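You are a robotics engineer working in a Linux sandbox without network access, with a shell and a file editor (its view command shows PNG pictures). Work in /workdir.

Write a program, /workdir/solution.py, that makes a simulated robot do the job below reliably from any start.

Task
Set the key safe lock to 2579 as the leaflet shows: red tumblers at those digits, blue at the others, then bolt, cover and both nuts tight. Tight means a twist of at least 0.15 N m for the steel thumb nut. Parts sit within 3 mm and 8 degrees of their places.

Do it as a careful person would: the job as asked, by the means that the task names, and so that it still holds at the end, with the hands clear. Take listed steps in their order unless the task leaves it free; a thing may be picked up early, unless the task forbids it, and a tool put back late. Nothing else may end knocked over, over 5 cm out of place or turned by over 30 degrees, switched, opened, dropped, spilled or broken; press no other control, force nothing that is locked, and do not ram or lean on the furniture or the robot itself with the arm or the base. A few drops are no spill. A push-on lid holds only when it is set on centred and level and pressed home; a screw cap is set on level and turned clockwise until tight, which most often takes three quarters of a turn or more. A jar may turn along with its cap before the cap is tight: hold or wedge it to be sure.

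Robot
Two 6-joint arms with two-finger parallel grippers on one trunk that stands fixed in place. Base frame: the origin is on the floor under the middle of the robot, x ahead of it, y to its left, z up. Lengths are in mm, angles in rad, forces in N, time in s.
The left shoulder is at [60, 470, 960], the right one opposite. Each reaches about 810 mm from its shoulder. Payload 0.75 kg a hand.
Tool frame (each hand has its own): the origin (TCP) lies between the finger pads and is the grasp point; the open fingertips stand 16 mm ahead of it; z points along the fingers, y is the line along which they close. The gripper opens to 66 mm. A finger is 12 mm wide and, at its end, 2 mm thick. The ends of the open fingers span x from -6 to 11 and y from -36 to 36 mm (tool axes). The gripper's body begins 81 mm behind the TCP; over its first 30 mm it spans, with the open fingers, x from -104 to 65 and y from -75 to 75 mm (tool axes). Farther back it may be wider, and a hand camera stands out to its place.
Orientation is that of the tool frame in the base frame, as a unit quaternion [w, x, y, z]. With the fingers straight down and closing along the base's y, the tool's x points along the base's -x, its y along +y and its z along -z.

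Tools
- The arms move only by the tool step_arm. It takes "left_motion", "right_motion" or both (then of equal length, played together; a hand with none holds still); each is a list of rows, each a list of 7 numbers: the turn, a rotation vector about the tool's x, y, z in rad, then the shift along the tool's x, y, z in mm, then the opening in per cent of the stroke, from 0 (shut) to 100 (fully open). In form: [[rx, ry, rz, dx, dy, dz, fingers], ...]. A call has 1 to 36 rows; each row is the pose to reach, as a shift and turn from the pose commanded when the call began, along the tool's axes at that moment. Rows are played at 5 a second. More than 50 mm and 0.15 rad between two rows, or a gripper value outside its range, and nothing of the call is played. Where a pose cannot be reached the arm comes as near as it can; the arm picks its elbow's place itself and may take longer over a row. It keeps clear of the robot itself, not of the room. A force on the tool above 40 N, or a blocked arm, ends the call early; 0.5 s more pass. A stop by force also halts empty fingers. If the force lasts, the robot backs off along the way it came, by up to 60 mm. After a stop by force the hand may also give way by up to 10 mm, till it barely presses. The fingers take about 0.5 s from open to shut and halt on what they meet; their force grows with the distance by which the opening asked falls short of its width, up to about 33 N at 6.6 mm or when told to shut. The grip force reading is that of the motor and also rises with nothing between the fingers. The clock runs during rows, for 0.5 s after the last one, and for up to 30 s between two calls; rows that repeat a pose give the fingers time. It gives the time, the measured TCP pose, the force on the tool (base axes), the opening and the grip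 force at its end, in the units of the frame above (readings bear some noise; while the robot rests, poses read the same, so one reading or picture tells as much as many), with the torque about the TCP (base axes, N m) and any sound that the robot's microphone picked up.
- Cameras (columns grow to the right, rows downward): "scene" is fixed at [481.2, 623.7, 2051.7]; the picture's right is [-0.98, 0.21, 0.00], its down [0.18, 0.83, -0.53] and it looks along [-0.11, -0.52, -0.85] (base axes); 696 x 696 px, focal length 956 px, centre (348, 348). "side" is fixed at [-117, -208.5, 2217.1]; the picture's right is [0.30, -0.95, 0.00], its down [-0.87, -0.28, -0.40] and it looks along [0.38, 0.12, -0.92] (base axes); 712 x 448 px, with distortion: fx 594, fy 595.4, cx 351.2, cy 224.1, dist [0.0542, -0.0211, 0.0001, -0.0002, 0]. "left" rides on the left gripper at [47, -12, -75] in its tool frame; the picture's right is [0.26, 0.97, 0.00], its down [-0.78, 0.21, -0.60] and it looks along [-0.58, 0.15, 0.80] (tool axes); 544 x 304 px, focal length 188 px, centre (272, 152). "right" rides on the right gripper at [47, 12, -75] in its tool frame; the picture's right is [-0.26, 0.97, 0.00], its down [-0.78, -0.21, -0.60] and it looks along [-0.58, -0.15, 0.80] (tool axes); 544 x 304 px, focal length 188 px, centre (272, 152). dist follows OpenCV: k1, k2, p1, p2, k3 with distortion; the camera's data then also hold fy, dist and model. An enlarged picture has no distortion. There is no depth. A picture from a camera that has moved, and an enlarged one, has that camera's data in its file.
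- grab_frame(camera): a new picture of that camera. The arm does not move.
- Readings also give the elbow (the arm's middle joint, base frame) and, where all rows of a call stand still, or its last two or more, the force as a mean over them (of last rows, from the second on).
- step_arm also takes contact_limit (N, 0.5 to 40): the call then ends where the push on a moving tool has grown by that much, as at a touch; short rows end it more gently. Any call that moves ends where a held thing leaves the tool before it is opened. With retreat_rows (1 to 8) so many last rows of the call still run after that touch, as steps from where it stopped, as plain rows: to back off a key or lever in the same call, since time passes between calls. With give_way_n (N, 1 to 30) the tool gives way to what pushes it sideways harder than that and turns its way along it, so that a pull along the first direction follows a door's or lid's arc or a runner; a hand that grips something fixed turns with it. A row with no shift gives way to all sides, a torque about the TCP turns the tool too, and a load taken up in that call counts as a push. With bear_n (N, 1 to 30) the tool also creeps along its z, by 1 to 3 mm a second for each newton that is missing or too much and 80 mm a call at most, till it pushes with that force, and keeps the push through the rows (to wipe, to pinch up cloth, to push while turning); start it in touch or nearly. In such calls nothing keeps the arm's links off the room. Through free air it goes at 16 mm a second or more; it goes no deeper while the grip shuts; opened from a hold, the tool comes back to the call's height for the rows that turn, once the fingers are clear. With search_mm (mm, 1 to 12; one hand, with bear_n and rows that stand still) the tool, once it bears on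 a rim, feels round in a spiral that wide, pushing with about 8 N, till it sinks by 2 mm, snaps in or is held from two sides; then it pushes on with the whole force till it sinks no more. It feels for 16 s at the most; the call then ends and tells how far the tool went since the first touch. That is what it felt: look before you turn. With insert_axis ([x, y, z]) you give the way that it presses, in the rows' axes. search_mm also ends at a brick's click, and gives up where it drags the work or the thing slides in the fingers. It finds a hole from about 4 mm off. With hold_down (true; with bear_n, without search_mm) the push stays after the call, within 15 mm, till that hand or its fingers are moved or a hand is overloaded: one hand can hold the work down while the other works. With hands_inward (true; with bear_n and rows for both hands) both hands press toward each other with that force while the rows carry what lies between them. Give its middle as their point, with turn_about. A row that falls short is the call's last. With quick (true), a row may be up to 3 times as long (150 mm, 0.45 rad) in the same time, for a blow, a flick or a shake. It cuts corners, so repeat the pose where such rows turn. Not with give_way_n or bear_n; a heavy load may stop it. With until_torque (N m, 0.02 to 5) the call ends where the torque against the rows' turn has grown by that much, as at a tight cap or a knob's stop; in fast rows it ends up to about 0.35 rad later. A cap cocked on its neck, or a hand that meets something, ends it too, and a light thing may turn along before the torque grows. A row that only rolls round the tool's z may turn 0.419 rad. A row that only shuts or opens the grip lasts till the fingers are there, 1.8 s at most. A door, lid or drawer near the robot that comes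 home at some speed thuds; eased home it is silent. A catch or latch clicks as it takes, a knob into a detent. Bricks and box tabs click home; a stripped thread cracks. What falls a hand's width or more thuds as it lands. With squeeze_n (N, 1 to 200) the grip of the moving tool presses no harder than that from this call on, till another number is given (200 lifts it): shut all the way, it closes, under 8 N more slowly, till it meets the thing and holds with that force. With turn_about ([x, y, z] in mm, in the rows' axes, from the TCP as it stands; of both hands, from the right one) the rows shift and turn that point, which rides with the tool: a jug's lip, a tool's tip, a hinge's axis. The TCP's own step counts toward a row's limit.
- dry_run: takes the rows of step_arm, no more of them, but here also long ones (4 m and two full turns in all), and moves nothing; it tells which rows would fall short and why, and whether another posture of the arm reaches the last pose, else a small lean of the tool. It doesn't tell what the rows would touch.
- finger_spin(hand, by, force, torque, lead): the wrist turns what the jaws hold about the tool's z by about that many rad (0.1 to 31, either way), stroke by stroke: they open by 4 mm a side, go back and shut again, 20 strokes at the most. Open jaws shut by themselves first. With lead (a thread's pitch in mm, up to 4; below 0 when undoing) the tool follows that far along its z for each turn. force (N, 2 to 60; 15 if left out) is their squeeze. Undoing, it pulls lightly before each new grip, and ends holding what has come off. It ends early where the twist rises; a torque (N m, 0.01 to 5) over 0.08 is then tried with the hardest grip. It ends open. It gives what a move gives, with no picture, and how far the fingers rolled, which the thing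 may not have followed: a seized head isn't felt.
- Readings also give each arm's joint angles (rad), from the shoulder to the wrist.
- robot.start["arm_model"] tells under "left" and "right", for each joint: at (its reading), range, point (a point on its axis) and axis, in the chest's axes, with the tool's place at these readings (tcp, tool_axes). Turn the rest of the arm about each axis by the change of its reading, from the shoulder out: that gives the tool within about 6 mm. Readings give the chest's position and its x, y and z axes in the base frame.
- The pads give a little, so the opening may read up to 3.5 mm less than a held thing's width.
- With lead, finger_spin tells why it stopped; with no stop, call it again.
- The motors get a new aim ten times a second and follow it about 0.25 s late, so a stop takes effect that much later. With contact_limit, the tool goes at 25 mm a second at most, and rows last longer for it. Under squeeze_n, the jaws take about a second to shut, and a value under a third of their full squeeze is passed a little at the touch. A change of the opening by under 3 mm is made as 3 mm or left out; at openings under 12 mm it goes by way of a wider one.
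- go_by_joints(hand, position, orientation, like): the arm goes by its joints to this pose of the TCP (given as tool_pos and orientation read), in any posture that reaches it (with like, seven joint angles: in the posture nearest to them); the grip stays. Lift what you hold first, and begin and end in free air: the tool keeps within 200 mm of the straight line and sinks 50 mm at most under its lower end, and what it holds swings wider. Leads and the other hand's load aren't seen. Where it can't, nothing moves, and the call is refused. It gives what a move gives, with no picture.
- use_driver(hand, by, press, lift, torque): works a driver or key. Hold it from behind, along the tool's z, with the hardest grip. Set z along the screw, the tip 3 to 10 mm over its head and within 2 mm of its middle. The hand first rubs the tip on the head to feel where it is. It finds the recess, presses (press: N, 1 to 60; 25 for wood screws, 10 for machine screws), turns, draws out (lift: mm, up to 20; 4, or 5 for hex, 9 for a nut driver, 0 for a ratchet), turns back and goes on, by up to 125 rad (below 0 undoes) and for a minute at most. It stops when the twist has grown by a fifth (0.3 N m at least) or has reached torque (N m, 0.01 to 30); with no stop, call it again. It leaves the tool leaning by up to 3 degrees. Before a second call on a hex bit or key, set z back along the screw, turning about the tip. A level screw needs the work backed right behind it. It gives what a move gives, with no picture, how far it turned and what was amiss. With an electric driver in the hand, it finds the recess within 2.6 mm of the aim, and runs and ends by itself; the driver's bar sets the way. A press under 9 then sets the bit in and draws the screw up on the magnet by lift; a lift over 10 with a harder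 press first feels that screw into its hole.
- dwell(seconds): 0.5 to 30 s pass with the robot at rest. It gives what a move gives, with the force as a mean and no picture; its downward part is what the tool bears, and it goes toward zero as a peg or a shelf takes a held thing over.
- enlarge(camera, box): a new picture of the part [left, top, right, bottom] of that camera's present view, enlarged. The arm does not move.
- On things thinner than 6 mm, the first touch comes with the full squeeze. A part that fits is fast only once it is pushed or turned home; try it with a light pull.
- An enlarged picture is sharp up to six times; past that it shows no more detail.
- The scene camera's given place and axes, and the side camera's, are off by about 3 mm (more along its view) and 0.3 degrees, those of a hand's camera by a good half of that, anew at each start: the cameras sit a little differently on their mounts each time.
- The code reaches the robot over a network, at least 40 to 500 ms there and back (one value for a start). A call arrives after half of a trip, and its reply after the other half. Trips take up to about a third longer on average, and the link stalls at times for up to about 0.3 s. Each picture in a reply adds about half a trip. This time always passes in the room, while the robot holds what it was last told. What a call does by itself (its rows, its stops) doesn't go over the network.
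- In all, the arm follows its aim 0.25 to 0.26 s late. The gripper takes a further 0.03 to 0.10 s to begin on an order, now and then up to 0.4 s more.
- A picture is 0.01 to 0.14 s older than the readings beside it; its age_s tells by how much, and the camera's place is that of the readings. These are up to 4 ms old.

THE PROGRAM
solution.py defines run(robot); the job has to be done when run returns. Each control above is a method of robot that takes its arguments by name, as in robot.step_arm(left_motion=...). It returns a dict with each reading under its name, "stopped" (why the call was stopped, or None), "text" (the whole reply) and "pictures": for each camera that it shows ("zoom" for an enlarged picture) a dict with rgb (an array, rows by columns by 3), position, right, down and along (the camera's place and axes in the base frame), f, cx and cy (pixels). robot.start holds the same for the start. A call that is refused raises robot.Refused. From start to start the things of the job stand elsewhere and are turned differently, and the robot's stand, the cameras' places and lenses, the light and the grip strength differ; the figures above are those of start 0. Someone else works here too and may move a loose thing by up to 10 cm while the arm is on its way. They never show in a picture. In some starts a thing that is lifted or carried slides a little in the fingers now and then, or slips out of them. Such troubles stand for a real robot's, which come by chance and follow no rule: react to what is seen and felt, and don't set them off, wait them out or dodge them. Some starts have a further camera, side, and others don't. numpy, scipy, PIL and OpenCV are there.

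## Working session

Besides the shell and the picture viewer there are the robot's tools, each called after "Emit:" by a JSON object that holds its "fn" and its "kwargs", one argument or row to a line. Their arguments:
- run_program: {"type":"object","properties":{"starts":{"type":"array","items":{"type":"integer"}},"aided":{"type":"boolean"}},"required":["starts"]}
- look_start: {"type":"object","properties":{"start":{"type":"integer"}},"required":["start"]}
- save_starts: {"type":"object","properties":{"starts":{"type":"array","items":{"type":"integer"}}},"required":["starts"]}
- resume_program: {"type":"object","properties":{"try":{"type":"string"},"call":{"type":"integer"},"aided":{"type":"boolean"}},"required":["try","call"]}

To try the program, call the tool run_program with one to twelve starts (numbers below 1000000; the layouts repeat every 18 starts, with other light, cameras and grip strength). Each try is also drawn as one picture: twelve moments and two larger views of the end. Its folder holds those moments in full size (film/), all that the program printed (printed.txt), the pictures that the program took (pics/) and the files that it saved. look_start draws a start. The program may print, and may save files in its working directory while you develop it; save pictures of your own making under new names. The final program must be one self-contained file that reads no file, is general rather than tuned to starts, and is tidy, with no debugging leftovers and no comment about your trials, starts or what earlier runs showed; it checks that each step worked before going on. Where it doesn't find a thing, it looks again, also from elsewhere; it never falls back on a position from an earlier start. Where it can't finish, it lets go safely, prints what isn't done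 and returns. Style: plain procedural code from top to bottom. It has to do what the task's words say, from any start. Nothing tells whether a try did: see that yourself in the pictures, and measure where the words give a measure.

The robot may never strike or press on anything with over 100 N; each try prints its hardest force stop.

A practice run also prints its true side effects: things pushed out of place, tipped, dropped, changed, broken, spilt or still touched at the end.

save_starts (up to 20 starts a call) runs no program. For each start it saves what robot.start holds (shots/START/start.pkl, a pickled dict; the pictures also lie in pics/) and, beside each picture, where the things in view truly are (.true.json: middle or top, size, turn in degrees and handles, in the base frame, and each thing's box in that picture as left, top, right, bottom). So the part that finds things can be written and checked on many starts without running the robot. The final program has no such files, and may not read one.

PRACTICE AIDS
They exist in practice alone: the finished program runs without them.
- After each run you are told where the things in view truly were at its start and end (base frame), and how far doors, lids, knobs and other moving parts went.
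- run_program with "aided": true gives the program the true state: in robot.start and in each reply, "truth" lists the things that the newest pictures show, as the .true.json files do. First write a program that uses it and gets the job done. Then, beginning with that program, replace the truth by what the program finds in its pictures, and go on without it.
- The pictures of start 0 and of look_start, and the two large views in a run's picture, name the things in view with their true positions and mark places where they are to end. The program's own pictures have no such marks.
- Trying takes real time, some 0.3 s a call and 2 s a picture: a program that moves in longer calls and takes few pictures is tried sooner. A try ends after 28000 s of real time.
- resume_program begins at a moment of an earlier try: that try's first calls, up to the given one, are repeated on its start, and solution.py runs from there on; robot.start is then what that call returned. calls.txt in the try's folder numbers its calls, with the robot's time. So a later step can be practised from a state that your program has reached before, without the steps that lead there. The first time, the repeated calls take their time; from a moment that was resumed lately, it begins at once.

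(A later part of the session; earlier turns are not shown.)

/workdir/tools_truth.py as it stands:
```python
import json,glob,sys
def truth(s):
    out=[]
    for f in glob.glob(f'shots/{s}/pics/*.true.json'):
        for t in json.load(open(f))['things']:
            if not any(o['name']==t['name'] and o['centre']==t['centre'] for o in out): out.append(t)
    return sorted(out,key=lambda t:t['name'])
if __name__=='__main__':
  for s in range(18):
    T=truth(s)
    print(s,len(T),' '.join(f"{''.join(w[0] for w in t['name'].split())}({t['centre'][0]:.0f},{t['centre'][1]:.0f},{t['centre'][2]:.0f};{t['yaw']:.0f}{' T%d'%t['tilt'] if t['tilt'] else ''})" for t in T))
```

View /workdir/v/a.png

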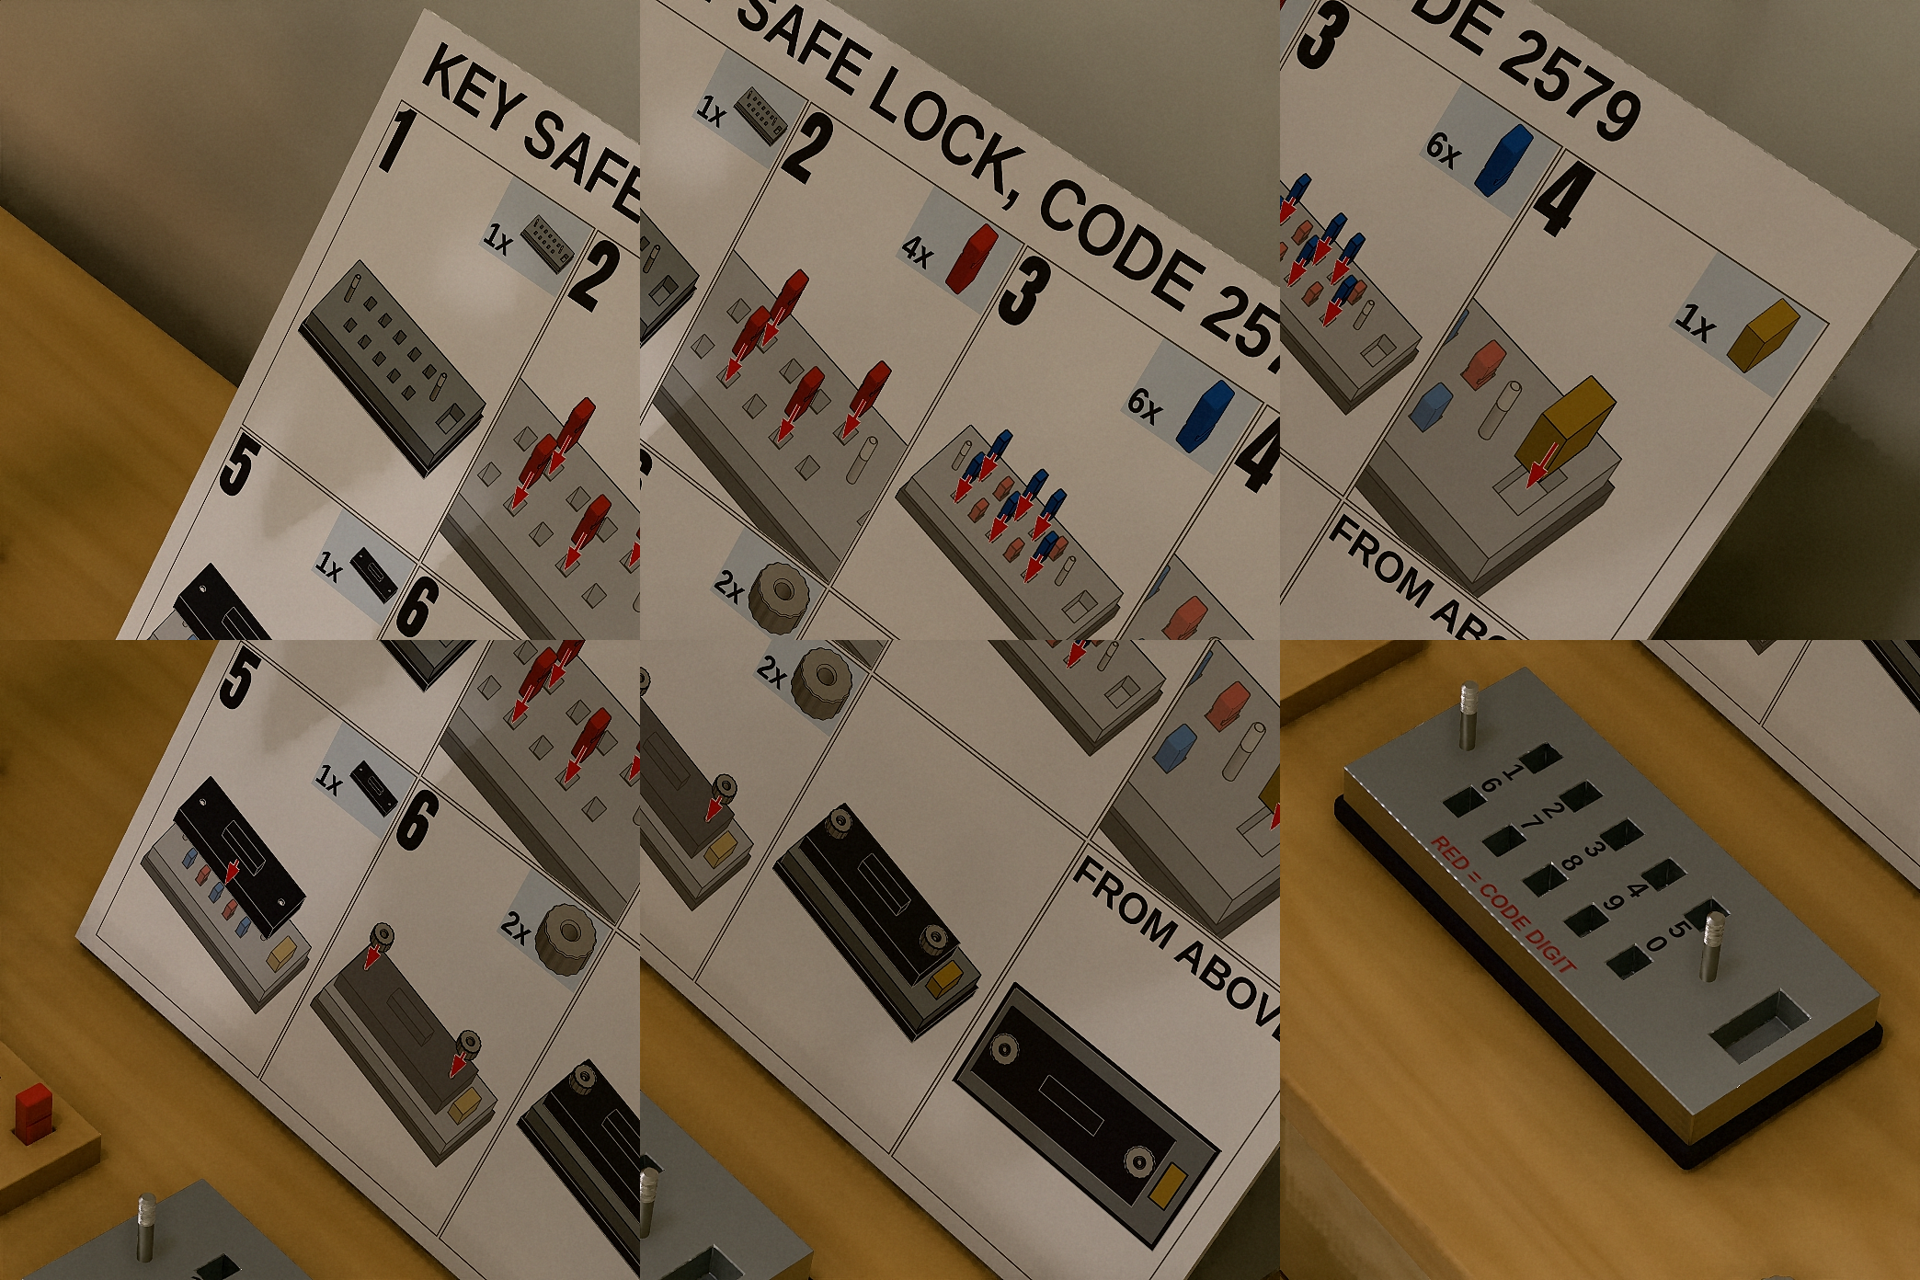

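```bash
cd /workdir/runs/002_start8/pics; python3 -c "
from PIL import Image
import numpy as np
ims=[np.array(Image.open(f'00{i}_zoom.png').convert('RGB').resize((960,960),Image.LANCZOS)) for i in (7,8)]
a=np.hstack(ims).astype(float)
Image.fromarray((255*(a/255)**0.7).astype('uint8')).save('/workdir/v/a.png')
"
```

```text
(no output)
```

View /workdir/v/a.png

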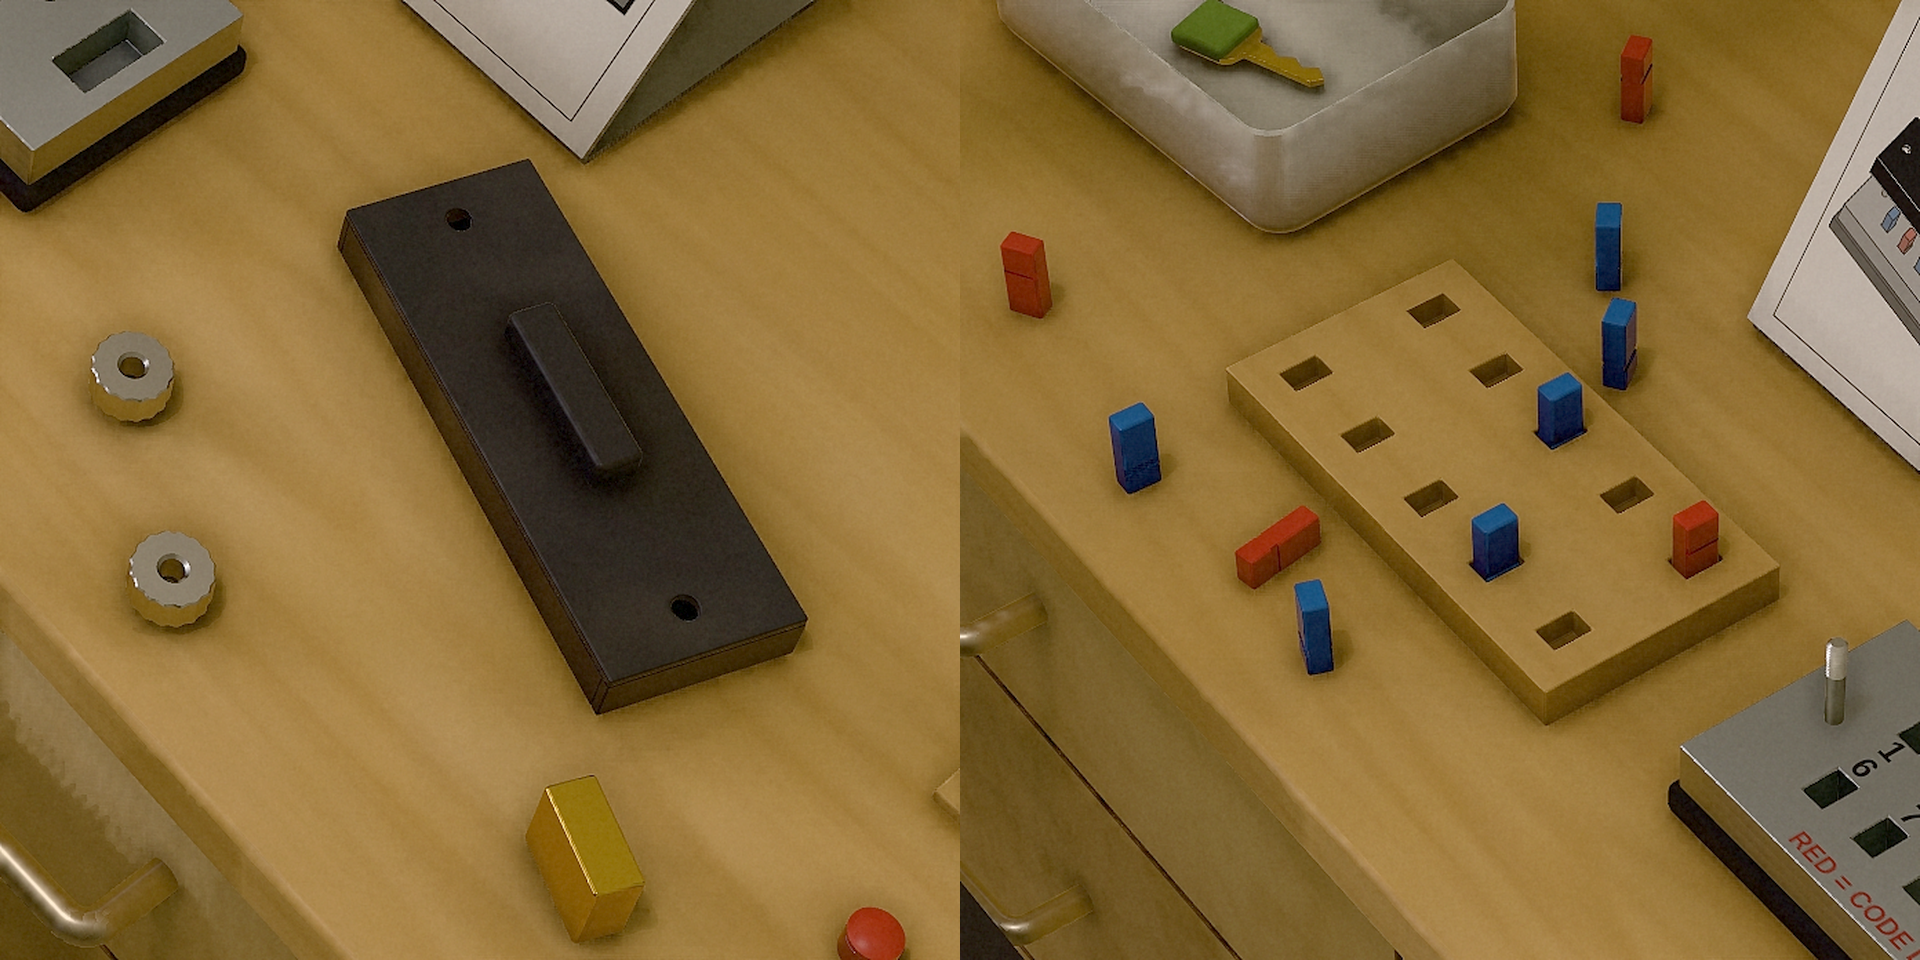

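Emit:
{"fn": "look_start", "kwargs": {
  "start": 3
}}

```text
time: 0.0
left_tool_pos: [262.3, 124.3, 1122.6]
left_orientation: [-0.003, 0.001, 1.0, 0.005]
left_wrist_force: [0.5, -0.2, -0.2]
left_wrist_torque: [-0.05, 0.0, -0.01]
left_opening: 66.0
left_grasp_force: 0.1
left_joint angles: [1.042, 0.183, 0.0, 1.124, 0.0, 1.845, 1.038]
left_elbow: [117.1, 372.0, 1244.0]
right_tool_pos: [267.0, -113.1, 1122.0]
right_orientation: [-0.003, 0.0, 1.0, -0.005]
right_wrist_force: [0.1, 0.2, 0.4]
right_wrist_torque: [-0.03, -0.03, 0.03]
right_opening: 66.0
right_grasp_force: 0.0
right_joint angles: [1.045, 0.232, 0.0, 1.056, 0.002, 1.866, 1.044]
right_elbow: [123.9, -360.0, 1238.0]
chest position: [-0.1, 0.1, 959.9]
chest axes: [[1.0, -0.0002, 0.0], [0.0002, 1.0, 0.0], [0.0, 0.0, 1.0]]
pictures: runs/003_start3/pics/000_scene.png, runs/003_start3/pics/000_right.png, runs/003_start3/pics/000_left.png, runs/003_start3/pics/000_side.png
```

View /workdir/runs/003_start3/pics/000_scene.png

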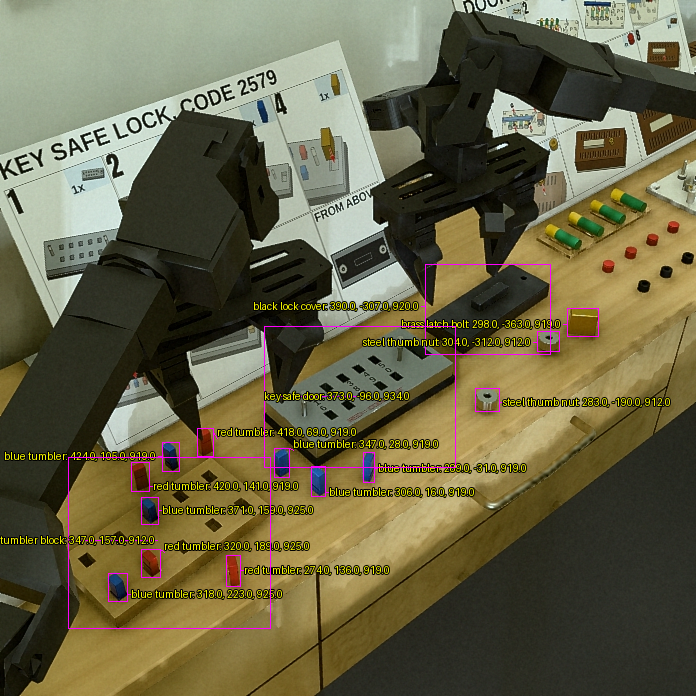

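View /workdir/runs/002_start8/film.png

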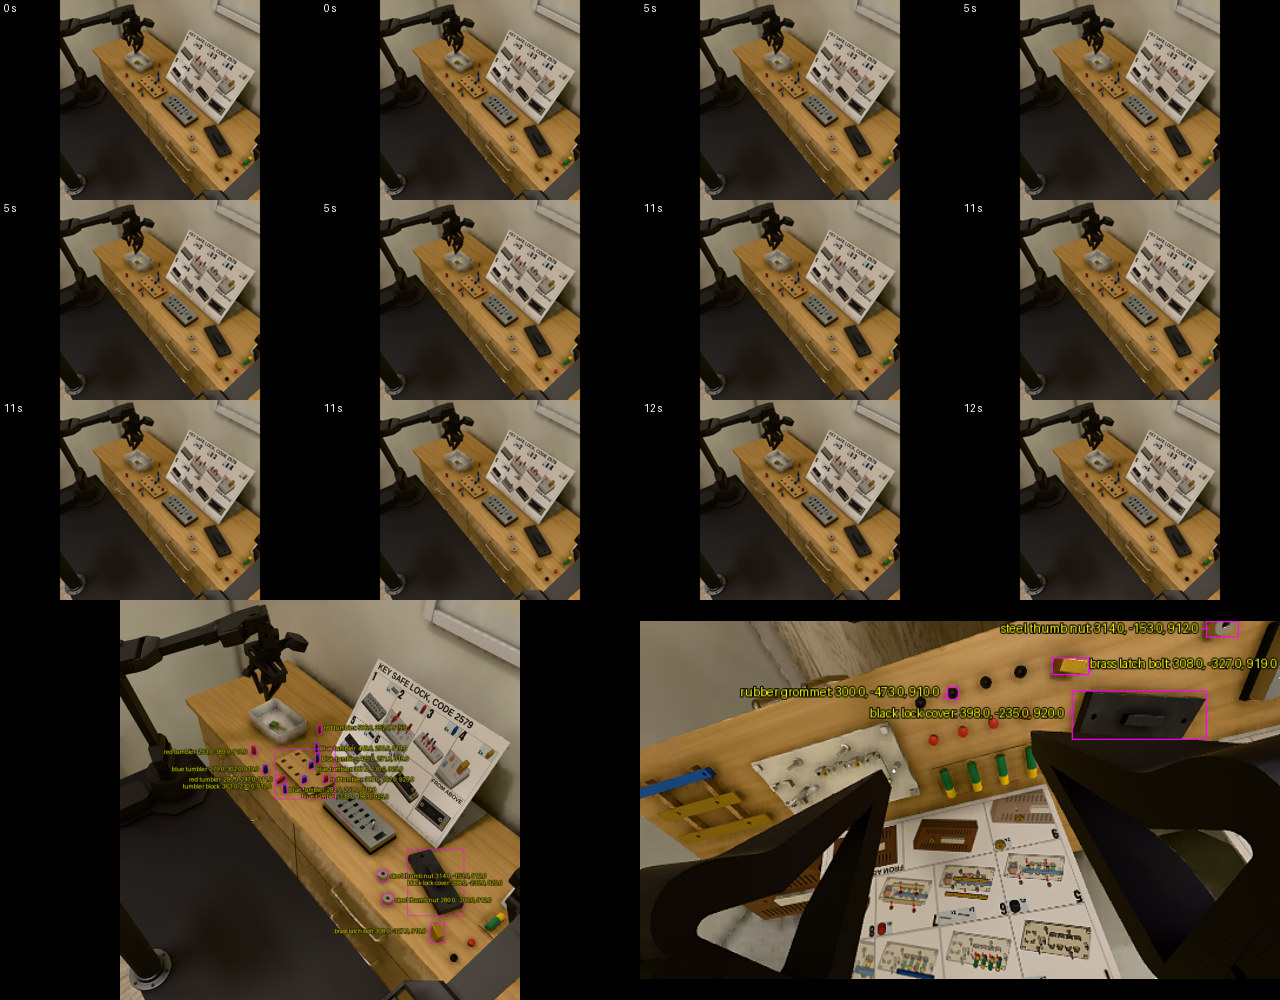

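```bash
cd /workdir; grep truth runs/002_start8/printed.txt | cut -c1-900 | tail -n 6 | cut -c1-900; python3 -c "
from tools_truth import truth
for s in (10,15,8):
    for t in truth(s):
        if t['name'] in('key safe leaflet','key safe door','rubber grommet'): print(t)
"; pip list 2>/dev/null | head -50
```

```text
2.72 times; it has an f, cx and cy of its own {'position': array([ 277.4,  324.4, 1198.7]), 'right': array([-0.2554,  0.9668,  0.0055]), 'down': array([0.7807, 0.2029, 0.5909]), 'along': array([ 0.5703,  0.1553, -0.8066]), 'f': 510.2, 'cx': 272.0, 'cy': 288.0, 'age_s': 0.044, 'rgb': (304, 544, 3)} ['stopped', 'text', '2.72 times; it has an f, cx and cy of its own', 'truth', 'pictures']
1.00 times; it has an f, cx and cy of its own {'position': array([ 277.3,  324.3, 1198.7]), 'right': array([-0.2555,  0.9668,  0.0057]), 'down': array([0.7805, 0.2027, 0.5914]), 'along': array([ 0.5705,  0.1555, -0.8064]), 'f': 187.6, 'cx': 272.0, 'cy': 152.0, 'age_s': 0.018, 'rgb': (304, 544, 3)} ['stopped', 'text', '1.00 times; it has an f, cx and cy of its own', 'truth', 'pictures']
chest axes: [[1.0, 0.0, 0.0], [0.0, 1.0, 0.0], [0.0, 0.0, 1.0]] ['stopped', 'text', 'time', 'left_tool_pos', 'left_orientation', 'left_wrist_force', 'left_wrist_torque', 'left_opening', 'left_grasp_force', 'left_joint angles', 'left_elbow', 'right_tool_pos', 'right_orientation', 'right_wrist_force', 'right_wrist_torque', 'right_opening', 'right_grasp_force', 'right_joint angles', 'right_elbow', "left joints allow a turn about the tool's z of", 'chest position', 'chest axes', 'truth', 'pictures'] []
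chest axes: [[1.0, 0.0, 0.0], [0.0, 1.0, 0.0], [0.0, 0.0, 1.0]] ['stopped', 'text', 'time', 'left_tool_pos', 'left_orientation', 'left_wrist_force', 'left_mean force', 'left_wrist_torque', 'left_opening', 'left_grasp_force', 'left_joint angles', 'left_elbow', 'right_tool_pos', 'right_orientation', 'right_wrist_force', 'right_mean force', 'right_wrist_torque', 'right_opening', 'right_grasp_force', 'right_joint angles', 'right_elbow', 'chest position', 'chest axes', 'truth', 'pictures'] []
{'stopped': None, 'text': 'left hand would fall short: row 2 (row 2: joint 5 at its end (1 is at the shoulder); short by 716.0 mm and 0.0 rad; no clear posture reaches the last pose from here)', 'left hand would fall short': 'row 2 (row 2: joint 5 at its end (1 is at the shoulder); short by 716.0 mm and 0.0 rad; no clear posture reaches the last pose from here)', 'truth': [{'name': 'blue tumbler', 'centre': [449.0, 290.0, 919.0], 'size': [8.0, 12.0, 28.0], 'yaw': 141.0, 'tilt': 0, 'foot_top_z': [905.0, 933.0]}, {'name': 'red tumbler', 'centre': [506.0, 352.0, 919.0], 'size': [8.0, 12.0, 28.0], 'yaw': -53.0, 'tilt': 0, 'foot_top_z': [905.0, 933.0]}, {'name': 'blue tumbler', 'centre': [282.0, 207.0, 919.0], 'size': [8.0, 12.0, 28.0], 'yaw': -21.0, 'tilt': 0, 'foot_top_z': [905.0, 933.0]}, {'name': 'blue tumbler', 'centre': [279.0, 302.0, 919.0], 'size': [8.0, 12.0, 28.0], 'yaw': -92.0, 'ti
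taken ['stopped', 'text', 'taken', 'truth', 'pictures'] ['left']
{'name': 'key safe door', 'centre': [373.0, -196.0, 934.0], 'size': [192.0, 88.0, 59.0], 'yaw': -90.0, 'tilt': 0, 'foot_top_z': [905.0, 964.0], 'box': [379, 193, 461, 264]}
{'name': 'key safe leaflet', 'centre': [544.0, -184.0, 1038.0], 'size': [420.0, 193.0, 265.0], 'yaw': -90.0, 'tilt': 0, 'foot_top_z': [905.0, 1170.0], 'box': [251, 52, 434, 277]}
{'name': 'key safe door', 'centre': [423.0, -296.0, 934.0], 'size': [192.0, 88.0, 59.0], 'yaw': -90.0, 'tilt': 0, 'foot_top_z': [905.0, 964.0], 'box': [385, 233, 453, 310]}
{'name': 'key safe leaflet', 'centre': [623.0, -275.0, 1038.0], 'size': [420.0, 193.0, 265.0], 'yaw': -90.0, 'tilt': 0, 'foot_top_z': [905.0, 1170.0], 'box': [375, 36, 621, 304]}
{'name': 'rubber grommet', 'centre': [300.0, -473.0, 910.0], 'size': [14.0, 14.0, 10.0], 'yaw': -90.0, 'tilt': 0, 'foot_top_z': [905.0, 915.0]}
```

```bash
cd /workdir; mkdir -p exp; cat > exp/base.py <<'E'
import numpy as np, pickle
from scipy.spatial.transform import Rotation as Rot
LOG=[]
def rq(q): return Rot.from_quat([q[1],q[2],q[3],q[0]]).as_matrix()
def rv(v): return Rot.from_rotvec(v).as_matrix()
def vr(R): return Rot.from_matrix(R).as_rotvec()
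DOWN=np.diag([-1.,1,-1])
def down(yaw=0,pitch=0,roll=0): return rv([0,0,np.radians(yaw)])@DOWN@rv([0,np.radians(pitch),0])@rv([np.radians(roll),0,0])
class S: pass
def init(robot):
    S.robot=robot; S.r=robot.start; S.open={'left':100,'right':100}
    S.cmd={h:pose(h) for h in('left','right')}
def pose(h): return np.array(S.r[h+'_tool_pos']),rq(S.r[h+'_orientation'])
def rows_to(h,p,R,step=25,turn=0.1,n=None,fing=None):
    p0,R0=S.cmd[h]
    d=R0.T@(np.array(p,float)-p0); w=vr(R0.T@R)
    n=n or int(max(1,np.ceil(np.linalg.norm(d)/step),np.ceil(np.linalg.norm(w)/turn)))
    if fing is not None: S.open[h]=fing
    return [list(map(float,w*k/n))+list(map(float,d*k/n))+[S.open[h]] for k in range(1,n+1)]
def play(h,rows,tag='',**kw):
    p0,R0=S.cmd[h]
    S.r=S.robot.step_arm(**{h+'_motion':rows},**kw)
    S.cmd[h]=(p0+R0@np.array(rows[-1][3:6]),R0@rv(rows[-1][:3]))
    LOG.append(dict(kind='move',tag=tag,h=h,cmd=S.cmd[h],r={k:v for k,v in S.r.items() if k!='pictures'}))
    if S.r['stopped']: print('STOP',S.r['stopped']); S.cmd[h]=pose(h)
    return S.r
def go(h,p,R,tag='',hold=0,**kw):
    rows=rows_to(h,p,R,**kw)
    rows+= [rows[-1]]*hold
    return play(h,rows,tag)
def show(h,tag=''):
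    p,R=pose(h); pc,Rc=S.cmd[h]
    print(tag,'cmd',pc.round(1),'err',(p-pc).round(1),'rot',np.degrees(vr(R@Rc.T)).round(2),'F',S.r[h+'_wrist_force'],'q',S.r[h+'_joint angles'],'o',S.r[h+'_opening'],'t',S.r['time'])
def proj(p,X):
    d=np.array(X,float)-p['position']
    return np.stack([p['cx']+p['f']*(d@p['right'])/(d@p['along']),p['cy']+p['f']*(d@p['down'])/(d@p['along'])],-1)
def pic(cam,box=None,tag=''):
    if box is None: r=S.robot.grab_frame(camera=cam); p=r['pictures'][cam]
    else: r=S.robot.enlarge(camera=cam,box=[float(b) for b in box]); p=r['pictures']['zoom']
    LOG.append(dict(kind='pic',tag=tag,cam=cam,pic=dict(p),truth=r.get('truth'),r={k:v for k,v in S.r.items() if k!='pictures'},cmd=dict(S.cmd)))
    return p
def zoom_on(cam,full,pts,margin=6,tag=''):
    uv=proj(full,pts); H,W=full['rgb'].shape[:2]
    lo=np.maximum(uv.min(0)-margin,0); hi=np.minimum(uv.max(0)+margin,[W,H])
    return pic(cam,[lo[0],lo[1],hi[0],hi[1]],tag)
def thing(name):
    return [t for t in S.robot.start['truth'] if t['name']==name]
def save(): pickle.dump(LOG,open('log.pkl','wb'))
E
cat > exp/e1.py <<'E'
def run(robot):
    init(robot)
    D=np.array(thing('key safe door')[0]['centre']); D[2]=930
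    go('right',[300,-470,1150],down())
    go('left',[300,400,1150],down())
    sc=robot.start['pictures']['scene']
    cs=np.array([D+[a*48,b*100,c] for a in(-1,1) for b in(-1,1) for c in(-25,35)])
    zoom_on('scene',sc,cs,tag='scene_door')
    h='left'
    for dx,dy,z,yaw in [(-30,0,1060,0),(-20,0,1010,0),(-14,0,985,0)]:
        go(h,[D[0]+dx,D[1]+dy,z],down(yaw),hold=2); show(h)
        f=pic(h,tag='full')
        zoom_on(h,f,cs,tag='door')
    p0=S.cmd[h][0].copy()
    for ax in range(3):
        for k in [1,2,3,4,6,8,10,9,8,7,6,4,2,0]:
            p=p0.copy(); p[ax]+=k
            go(h,p,down()); show(h,f'ax{ax} {k}')
    for k in range(3):
        S.r=robot.dwell(seconds=3); show(h,'dwell')
    for o in (50,30,15,0):
        go(h,p0,down(),fing=o,hold=2); show(h,'open')
        pic(h,[181,60,363,162],tag='fingers')
    save()
E
cat exp/base.py exp/e1.py > solution.py
```

```text
(no output)
```

Emit:
{"fn": "run_program", "kwargs": {
  "starts": [0],
  "aided": true
}}

```text
start 0: the program ran to its end; ended at 63 s after 65 calls; force stops 0; side effects: none; picture: runs/004_start0/film.png
truly, at the start (base frame, mm): blue tumbler middle [346.0, -40.0, 919.0], turned 130.0 degrees; red tumbler middle [588.0, 189.0, 919.0], turned 96.0 degrees; blue tumbler middle [347.0, -10.0, 919.0], turned 3.0 degrees; blue tumbler middle [395.0, 191.0, 919.0], turned -167.0 degrees; red tumbler middle [329.0, 135.0, 919.0], turned -61.0 degrees; blue tumbler middle [489.0, 54.0, 919.0], turned 137.0 degrees; red tumbler middle [437.0, 12.0, 925.0], turned -90.0 degrees; blue tumbler middle [389.0, 46.0, 925.0], turned -90.0 degrees; red tumbler middle [331.0, 24.0, 919.0], turned -128.0 degrees; blue tumbler middle [493.0, 111.0, 919.0], turned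 87.0 degrees; brass latch bolt middle [352.0, -342.0, 919.0], turned 6.0 degrees; black lock cover middle [499.0, -355.0, 920.0], turned -173.0 degrees; steel thumb nut middle [356.0, -272.0, 912.0], turned 11.0 degrees; steel thumb nut middle [354.0, -418.0, 912.0], turned -100.0 degrees; tumbler block middle [413.0, 80.0, 912.0], turned -90.0 degrees; key safe door middle [423.0, -146.0, 934.0], turned -90.0 degrees
truly, at the end (base frame, mm): blue tumbler middle [346.0, -40.0, 919.0], turned 130.0 degrees; red tumbler middle [588.0, 189.0, 919.0], turned 96.0 degrees; blue tumbler middle [347.0, -10.0, 919.0], turned 3.0 degrees; blue tumbler middle [395.0, 191.0, 919.0], turned -167.0 degrees; red tumbler middle [329.0, 135.0, 919.0], turned -61.0 degrees; blue tumbler middle [489.0, 54.0, 919.0], turned 137.0 degrees; red tumbler middle [437.0, 12.0, 925.0], turned -90.0 degrees; blue tumbler middle [389.0, 46.0, 925.0], turned -90.0 degrees; red tumbler middle [331.0, 24.0, 919.0], turned -128.0 degrees; blue tumbler middle [493.0, 111.0, 919.0], turned 87.0 degrees; brass latch bolt middle [352.0, -342.0, 919.0], turned 6.0 degrees; black lock cover middle [499.0, -355.0, 920.0], turned -173.0 degrees; steel thumb nut middle [356.0, -272.0, 912.0], turned 11.0 degrees; steel thumb nut middle [354.0, -418.0, 912.0], turned -100.0 degrees; tumbler block middle [413.0, 80.0, 912.0], turned -90.0 degrees; key safe door middle [423.0, -146.0, 934.0], turned -90.0 degrees
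-0.  ] F [-15.2, 20.1, -9.7] q [0.909, 0.592, 0.0, 0.801, 0.007, 1.745, 0.909] o 65.9 t 40.4
ax2 10 cmd [ 409. -146.  995.] err [-35.  210.4  36.4] rot [-0.34  0.11 -0.  ] F [-14.9, 19.2, -9.0] q [0.909, 0.595, 0.0, 0.789, 0.007, 1.754, 0.909] o 65.9 t 41.1
ax2 9 cmd [ 409. -146.  994.] err [-34.8 210.   37.6] rot [-0.34  0.11 -0.  ] F [-11.3, 15.9, -7.1] q [0.909, 0.597, 0.0, 0.784, 0.007, 1.756, 0.909] o 65.9 t 41.9
ax2 8 cmd [ 409. -146.  993.] err [-34.7 210.   38.6] rot [-0.34  0.11 -0.  ] F [-1.0, 0.8, 2.8] q [0.909, 0.597, 0.0, 0.784, 0.007, 1.756, 0.909] o 65.9 t 42.7
ax2 7 cmd [ 409. -146.  992.] err [-34.3 209.4  39.2] rot [-0.46 -0.    0.  ] F [3.4, -5.6, 7.3] q [0.909, 0.597, 0.0, 0.785, 0.005, 1.752, 0.909] o 65.9 t 43.7
ax2 6 cmd [ 409. -146.  991.] err [-34.4 209.6  38.2] rot [-0.34  0.11 -0.  ] F [3.9, -5.5, 8.2] q [0.909, 0.599, 0.0, 0.791, 0.005, 1.749, 0.909] o 65.9 t 44.4
ax2 4 cmd [ 409. -146.  989.] err [-34.4 209.6  36.2] rot [-0.23  0.23 -0.  ] F [6.4, -8.4, 6.4] q [0.909, 0.599, 0.0, 0.803, 0.005, 1.74, 0.909] o 65.9 t 45.2
ax2 2 cmd [ 409. -146.  987.] err [-34.3 209.3  35.3] rot [-0.11  0.34 -0.  ] F [7.1, -9.1, 7.2] q [0.909, 0.599, 0.0, 0.813, 0.005, 1.731, 0.909] o 65.9 t 46.0
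ax2 0 cmd [ 409. -146.  985.] err [-34.2 209.3  34.8] rot [-0.11  0.34 -0.  ] F [7.2, -9.2, 6.6] q [0.909, 0.599, 0.0, 0.82, 0.005, 1.724, 0.909] o 65.9 t 46.7
dwell cmd [ 409. -146.  985.] err [-34.4 209.5  34.3] rot [ 0.    0.34 -0.  ] F [4.0, -5.5, 4.7] q [0.909, 0.599, 0.0, 0.822, 0.005, 1.724, 0.909] o 65.9 t 50.3
dwell cmd [ 409. -146.  985.] err [-34.4 209.4  33.5] rot [ 0.    0.34 -0.  ] F [6.4, -8.9, 5.5] q [0.909, 0.599, 0.0, 0.824, 0.005, 1.723, 0.909] o 65.9 t 53.9
dwell cmd [ 409. -146.  985.] err [-34.4 209.5  33. ] rot [0.11 0.34 0.  ] F [3.5, -5.1, 4.4] q [0.909, 0.599, 0.0, 0.826, 0.005, 1.723, 0.909] o 65.9 t 57.4
open cmd [ 409. -146.  985.] err [-33.9 209.2  30. ] rot [0.11 0.34 0.  ] F [10.0, -12.4, 6.3] q [0.909, 0.599, 0.0, 0.838, 0.003, 1.712, 0.909] o 33.1 t 58.8
open cmd [ 409. -146.  985.] err [-34.3 210.1  31.1] rot [0.23 0.46 0.  ] F [-9.9, 13.2, -8.2] q [0.909, 0.599, 0.0, 0.833, 0.005, 1.717, 0.909] o 19.9 t 60.3
open cmd [ 409. -146.  985.] err [-33.9 210.1  30.8] rot [0.23 0.34 0.  ] F [9.4, -10.8, 6.3] q [0.909, 0.599, 0.0, 0.834, 0.003, 1.716, 0.909] o 10.1 t 61.8
open cmd [ 409. -146.  985.] err [-34.2 210.4  30.9] rot [0.34 0.34 0.  ] F [-9.1, 10.7, -6.3] q [0.909, 0.599, 0.0, 0.834, 0.003, 1.717, 0.909] o 0.0 t 63.2
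```

```bash
cd /workdir; d=$(ls -d runs/* | tail -1); ls $d $d/pics; cat $d/printed.txt
```

```text
runs/004_start0:
calls.txt
film
film.png
log.pkl
pics
printed.txt
solution.py

runs/004_start0/pics:
000_left.json
000_left.png
000_right.json
000_right.png
000_scene.json
000_scene.png
000_side.json
000_side.png
004_zoom.json
004_zoom.png
006_left.json
006_left.png
007_zoom.json
007_zoom.png
010_left.json
010_left.png
011_zoom.json
011_zoom.png
013_left.json
013_left.png
014_zoom.json
014_zoom.png
069_zoom.json
069_zoom.png
071_zoom.json
071_zoom.png
073_zoom.json
073_zoom.png
076_zoom.json
076_zoom.png
 cmd [ 393. -146. 1060.] err [-34.8 210.   38.7] rot [-0.46  0.   -0.11] F [-4.6, 6.5, -1.2] q [0.935, 0.761, 0.0, 0.237, 0.007, 2.136, 0.937] o 65.9 t 10.6
 cmd [ 403. -146. 1010.] err [-34.6 206.6  19.6] rot [1.15 1.26 0.  ] F [18.2, -24.2, 9.6] q [0.923, 0.634, 0.0, 0.728, 0.007, 1.813, 0.923] o 65.9 t 12.4
 cmd [ 409. -146.  985.] err [-34.3 206.7  18.4] rot [1.15 1.37 0.11] F [17.5, -23.4, 8.2] q [0.913, 0.628, 0.0, 0.824, 0.007, 1.721, 0.913] o 65.9 t 13.9
ax0 1 cmd [ 410. -146.  985.] err [-34.8 207.5  18.6] rot [1.15 1.37 0.11] F [4.9, -6.9, -2.4] q [0.911, 0.627, 0.0, 0.826, 0.007, 1.721, 0.913] o 65.9 t 14.9
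ax0 2 cmd [ 411. -146.  985.] err [-35.7 207.6  18.9] rot [1.15 1.26 0.11] F [4.9, -6.8, -2.4] q [0.911, 0.627, 0.0, 0.826, 0.007, 1.721, 0.913] o 65.9 t 15.7
ax0 3 cmd [ 412. -146.  985.] err [-35.6 208.2  19.3] rot [1.15 1.26 0.11] F [-1.7, 2.4, -6.8] q [0.908, 0.627, 0.0, 0.824, 0.007, 1.721, 0.909] o 65.9 t 16.4
ax0 4 cmd [ 413. -146.  985.] err [-35.5 208.2  21.7] rot [0.8  1.15 0.11] F [-5.4, 6.0, -8.0] q [0.906, 0.627, 0.0, 0.817, 0.007, 1.723, 0.909] o 65.9 t 17.2
ax0 6 cmd [ 415. -146.  985.] err [-35.3 208.8  26.1] rot [0.46 0.8  0.11] F [-8.0, 10.0, -8.6] q [0.902, 0.625, 0.0, 0.803, 0.007, 1.73, 0.904] o 65.9 t 18.0
ax0 8 cmd [ 417. -146.  985.] err [-36.  209.   28.9] rot [0.23 0.57 0.11] F [-9.7, 11.8, -8.7] q [0.901, 0.625, 0.0, 0.794, 0.007, 1.731, 0.902] o 65.9 t 18.8
ax0 10 cmd [ 419. -146.  985.] err [-36.4 209.1  34.3] rot [-0.23  0.34  0.11] F [-13.9, 17.3, -10.2] q [0.899, 0.625, 0.0, 0.775, 0.007, 1.742, 0.901] o 65.9 t 19.5
ax0 9 cmd [ 418. -146.  985.] err [-35.2 209.2  34.3] rot [-0.23  0.34  0.11] F [5.8, -7.5, 5.3] q [0.897, 0.625, 0.0, 0.775, 0.007, 1.742, 0.899] o 65.9 t 20.3
ax0 8 cmd [ 417. -146.  985.] err [-34.6 209.6  32.2] rot [-0.    0.34  0.11] F [9.4, -10.1, 7.5] q [0.897, 0.625, 0.0, 0.782, 0.007, 1.74, 0.899] o 65.9 t 21.1
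ax0 7 cmd [ 416. -146.  985.] err [-33.7 209.6  32.1] rot [-0.    0.46  0.11] F [7.9, -9.1, 6.4] q [0.897, 0.625, 0.0, 0.782, 0.007, 1.74, 0.899] o 65.9 t 21.9
ax0 6 cmd [ 415. -146.  985.] err [-33.2 210.1  28.4] rot [0.34 0.69 0.11] F [10.5, -13.2, 6.7] q [0.897, 0.627, 0.0, 0.796, 0.007, 1.733, 0.899] o 65.9 t 22.6
ax0 4 cmd [ 413. -146.  985.] err [-32.9 209.6  24.8] rot [0.57 0.92 0.  ] F [13.1, -16.5, 6.3] q [0.901, 0.627, 0.0, 0.806, 0.007, 1.73, 0.901] o 65.9 t 23.4
ax0 2 cmd [ 411. -146.  985.] err [-33.  209.4  21.9] rot [1.03 1.15 0.  ] F [16.6, -20.0, 7.7] q [0.904, 0.627, 0.0, 0.819, 0.007, 1.724, 0.904] o 65.9 t 24.2
ax0 0 cmd [ 409. -146.  985.] err [-32.5 209.2  19.5] rot [1.15 1.37 0.  ] F [17.8, -22.0, 6.3] q [0.908, 0.625, 0.0, 0.826, 0.007, 1.723, 0.908] o 65.9 t 24.9
ax1 1 cmd [ 409. -145.  985.] err [-32.6 208.3  19.6] rot [1.15 1.37 0.  ] F [18.6, -21.8, 6.6] q [0.908, 0.625, 0.0, 0.827, 0.007, 1.723, 0.908] o 65.9 t 25.7
ax1 2 cmd [ 409. -144.  985.] err [-33.4 207.8  19.4] rot [1.15 1.37 0.  ] F [14.0, -18.1, 4.3] q [0.908, 0.62, 0.0, 0.836, 0.007, 1.717, 0.908] o 65.9 t 26.5
ax1 3 cmd [ 409. -143.  985.] err [-34.  207.5  19.3] rot [1.15 1.37 0.  ] F [16.9, -22.4, 6.9] q [0.908, 0.614, 0.0, 0.845, 0.007, 1.714, 0.908] o 65.9 t 27.3
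ax1 4 cmd [ 409. -142.  985.] err [-34.2 207.3  19.4] rot [1.15 1.37 0.  ] F [17.1, -22.2, 6.5] q [0.908, 0.609, 0.0, 0.855, 0.007, 1.709, 0.908] o 65.9 t 28.0
ax1 6 cmd [ 409. -140.  985.] err [-35.2 206.8  20.5] rot [1.15 1.26 0.  ] F [16.3, -22.1, 7.2] q [0.908, 0.6, 0.0, 0.864, 0.007, 1.707, 0.908] o 65.9 t 28.8
ax1 8 cmd [ 409. -138.  985.] err [-34.1 207.1  20.7] rot [1.15 1.26 0.11] F [17.6, -22.4, 6.2] q [0.902, 0.593, 0.0, 0.878, 0.007, 1.7, 0.904] o 65.9 t 29.6
ax1 10 cmd [ 409. -136.  985.] err [-34.4 207.4  20. ] rot [1.15 1.37 0.11] F [13.8, -19.9, 5.8] q [0.901, 0.585, 0.0, 0.897, 0.007, 1.693, 0.902] o 65.9 t 30.4
ax1 9 cmd [ 409. -137.  985.] err [-34.2 208.6  20.2] rot [1.15 1.26 0.11] F [8.1, -11.2, 0.0] q [0.901, 0.583, 0.0, 0.897, 0.007, 1.693, 0.902] o 65.9 t 31.1
ax1 8 cmd [ 409. -138.  985.] err [-33.8 209.5  21.3] rot [1.03 1.15 0.11] F [-3.6, 3.8, -8.3] q [0.901, 0.583, 0.0, 0.894, 0.007, 1.693, 0.902] o 65.9 t 31.9
ax1 7 cmd [ 409. -139.  985.] err [-33.7 209.7  22. ] rot [0.92 1.15 0.11] F [-4.4, 6.3, -7.2] q [0.901, 0.583, 0.0, 0.89, 0.007, 1.693, 0.902] o 65.9 t 32.7
ax1 6 cmd [ 409. -140.  985.] err [-33.5 210.   25.1] rot [0.57 0.92 0.11] F [-5.9, 8.4, -7.7] q [0.901, 0.583, 0.0, 0.881, 0.007, 1.695, 0.902] o 65.9 t 33.4
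ax1 4 cmd [ 409. -142.  985.] err [-33.1 210.2  30.2] rot [ 0.11  0.46 -0.  ] F [-10.1, 12.8, -7.6] q [0.902, 0.583, 0.0, 0.864, 0.007, 1.702, 0.902] o 65.9 t 34.2
ax1 2 cmd [ 409. -144.  985.] err [-34.3 210.7  32.2] rot [-0.11  0.34 -0.  ] F [-11.5, 16.4, -9.1] q [0.906, 0.583, 0.0, 0.859, 0.007, 1.705, 0.906] o 65.9 t 35.0
ax1 0 cmd [ 409. -146.  985.] err [-34.8 211.2  36.8] rot [-0.46  0.11 -0.  ] F [-13.7, 19.4, -8.3] q [0.908, 0.583, 0.0, 0.841, 0.007, 1.712, 0.908] o 65.9 t 35.7
ax2 1 cmd [ 409. -146.  986.] err [-34.8 211.1  35.9] rot [-0.46  0.11 -0.  ] F [-13.8, 18.7, -8.7] q [0.909, 0.583, 0.0, 0.841, 0.007, 1.714, 0.908] o 65.9 t 36.5
ax2 2 cmd [ 409. -146.  987.] err [-34.9 210.6  36.7] rot [-0.46  0.11 -0.  ] F [-14.0, 19.0, -9.6] q [0.909, 0.586, 0.0, 0.829, 0.007, 1.723, 0.909] o 65.9 t 37.3
ax2 3 cmd [ 409. -146.  988.] err [-35.1 210.7  35.8] rot [-0.34  0.11 -0.  ] F [-13.7, 18.9, -8.4] q [0.909, 0.586, 0.0, 0.827, 0.007, 1.724, 0.909] o 65.9 t 38.0
ax2 4 cmd [ 409. -146.  989.] err [-35.2 210.8  35.9] rot [-0.34  0.11 -0.  ] F [-13.4, 17.7, -9.9] q [0.909, 0.586, 0.0, 0.824, 0.007, 1.728, 0.909] o 65.9 t 38.8
ax2 6 cmd [ 409. -146.  991.] err [-35.1 210.3  36.5] rot [-0.34  0.11 -0.  ] F [-14.3, 20.5, -9.4] q [0.909, 0.59, 0.0, 0.81, 0.007, 1.737, 0.909] o 65.9 t 39.6
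ax2 8 cmd [ 409. -146.  993.] err [-35.2 210.7  36.6] rot [-0.34  0.11 -0.  ] F [-15.2, 20.1, -9.7] q [0.909, 0.592, 0.0, 0.801, 0.007, 1.745, 0.909] o 65.9 t 40.4
ax2 10 cmd [ 409. -146.  995.] err [-35.  210.4  36.4] rot [-0.34  0.11 -0.  ] F [-14.9, 19.2, -9.0] q [0.909, 0.595, 0.0, 0.789, 0.007, 1.754, 0.909] o 65.9 t 41.1
ax2 9 cmd [ 409. -146.  994.] err [-34.8 210.   37.6] rot [-0.34  0.11 -0.  ] F [-11.3, 15.9, -7.1] q [0.909, 0.597, 0.0, 0.784, 0.007, 1.756, 0.909] o 65.9 t 41.9
ax2 8 cmd [ 409. -146.  993.] err [-34.7 210.   38.6] rot [-0.34  0.11 -0.  ] F [-1.0, 0.8, 2.8] q [0.909, 0.597, 0.0, 0.784, 0.007, 1.756, 0.909] o 65.9 t 42.7
ax2 7 cmd [ 409. -146.  992.] err [-34.3 209.4  39.2] rot [-0.46 -0.    0.  ] F [3.4, -5.6, 7.3] q [0.909, 0.597, 0.0, 0.785, 0.005, 1.752, 0.909] o 65.9 t 43.7
ax2 6 cmd [ 409. -146.  991.] err [-34.4 209.6  38.2] rot [-0.34  0.11 -0.  ] F [3.9, -5.5, 8.2] q [0.909, 0.599, 0.0, 0.791, 0.005, 1.749, 0.909] o 65.9 t 44.4
ax2 4 cmd [ 409. -146.  989.] err [-34.4 209.6  36.2] rot [-0.23  0.23 -0.  ] F [6.4, -8.4, 6.4] q [0.909, 0.599, 0.0, 0.803, 0.005, 1.74, 0.909] o 65.9 t 45.2
ax2 2 cmd [ 409. -146.  987.] err [-34.3 209.3  35.3] rot [-0.11  0.34 -0.  ] F [7.1, -9.1, 7.2] q [0.909, 0.599, 0.0, 0.813, 0.005, 1.731, 0.909] o 65.9 t 46.0
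ax2 0 cmd [ 409. -146.  985.] err [-34.2 209.3  34.8] rot [-0.11  0.34 -0.  ] F [7.2, -9.2, 6.6] q [0.909, 0.599, 0.0, 0.82, 0.005, 1.724, 0.909] o 65.9 t 46.7
dwell cmd [ 409. -146.  985.] err [-34.4 209.5  34.3] rot [ 0.    0.34 -0.  ] F [4.0, -5.5, 4.7] q [0.909, 0.599, 0.0, 0.822, 0.005, 1.724, 0.909] o 65.9 t 50.3
dwell cmd [ 409. -146.  985.] err [-34.4 209.4  33.5] rot [ 0.    0.34 -0.  ] F [6.4, -8.9, 5.5] q [0.909, 0.599, 0.0, 0.824, 0.005, 1.723, 0.909] o 65.9 t 53.9
dwell cmd [ 409. -146.  985.] err [-34.4 209.5  33. ] rot [0.11 0.34 0.  ] F [3.5, -5.1, 4.4] q [0.909, 0.599, 0.0, 0.826, 0.005, 1.723, 0.909] o 65.9 t 57.4
open cmd [ 409. -146.  985.] err [-33.9 209.2  30. ] rot [0.11 0.34 0.  ] F [10.0, -12.4, 6.3] q [0.909, 0.599, 0.0, 0.838, 0.003, 1.712, 0.909] o 33.1 t 58.8
open cmd [ 409. -146.  985.] err [-34.3 210.1  31.1] rot [0.23 0.46 0.  ] F [-9.9, 13.2, -8.2] q [0.909, 0.599, 0.0, 0.833, 0.005, 1.717, 0.909] o 19.9 t 60.3
open cmd [ 409. -146.  985.] err [-33.9 210.1  30.8] rot [0.23 0.34 0.  ] F [9.4, -10.8, 6.3] q [0.909, 0.599, 0.0, 0.834, 0.003, 1.716, 0.909] o 10.1 t 61.8
open cmd [ 409. -146.  985.] err [-34.2 210.4  30.9] rot [0.34 0.34 0.  ] F [-9.1, 10.7, -6.3] q [0.909, 0.599, 0.0, 0.834, 0.003, 1.717, 0.909] o 0.0 t 63.2
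```

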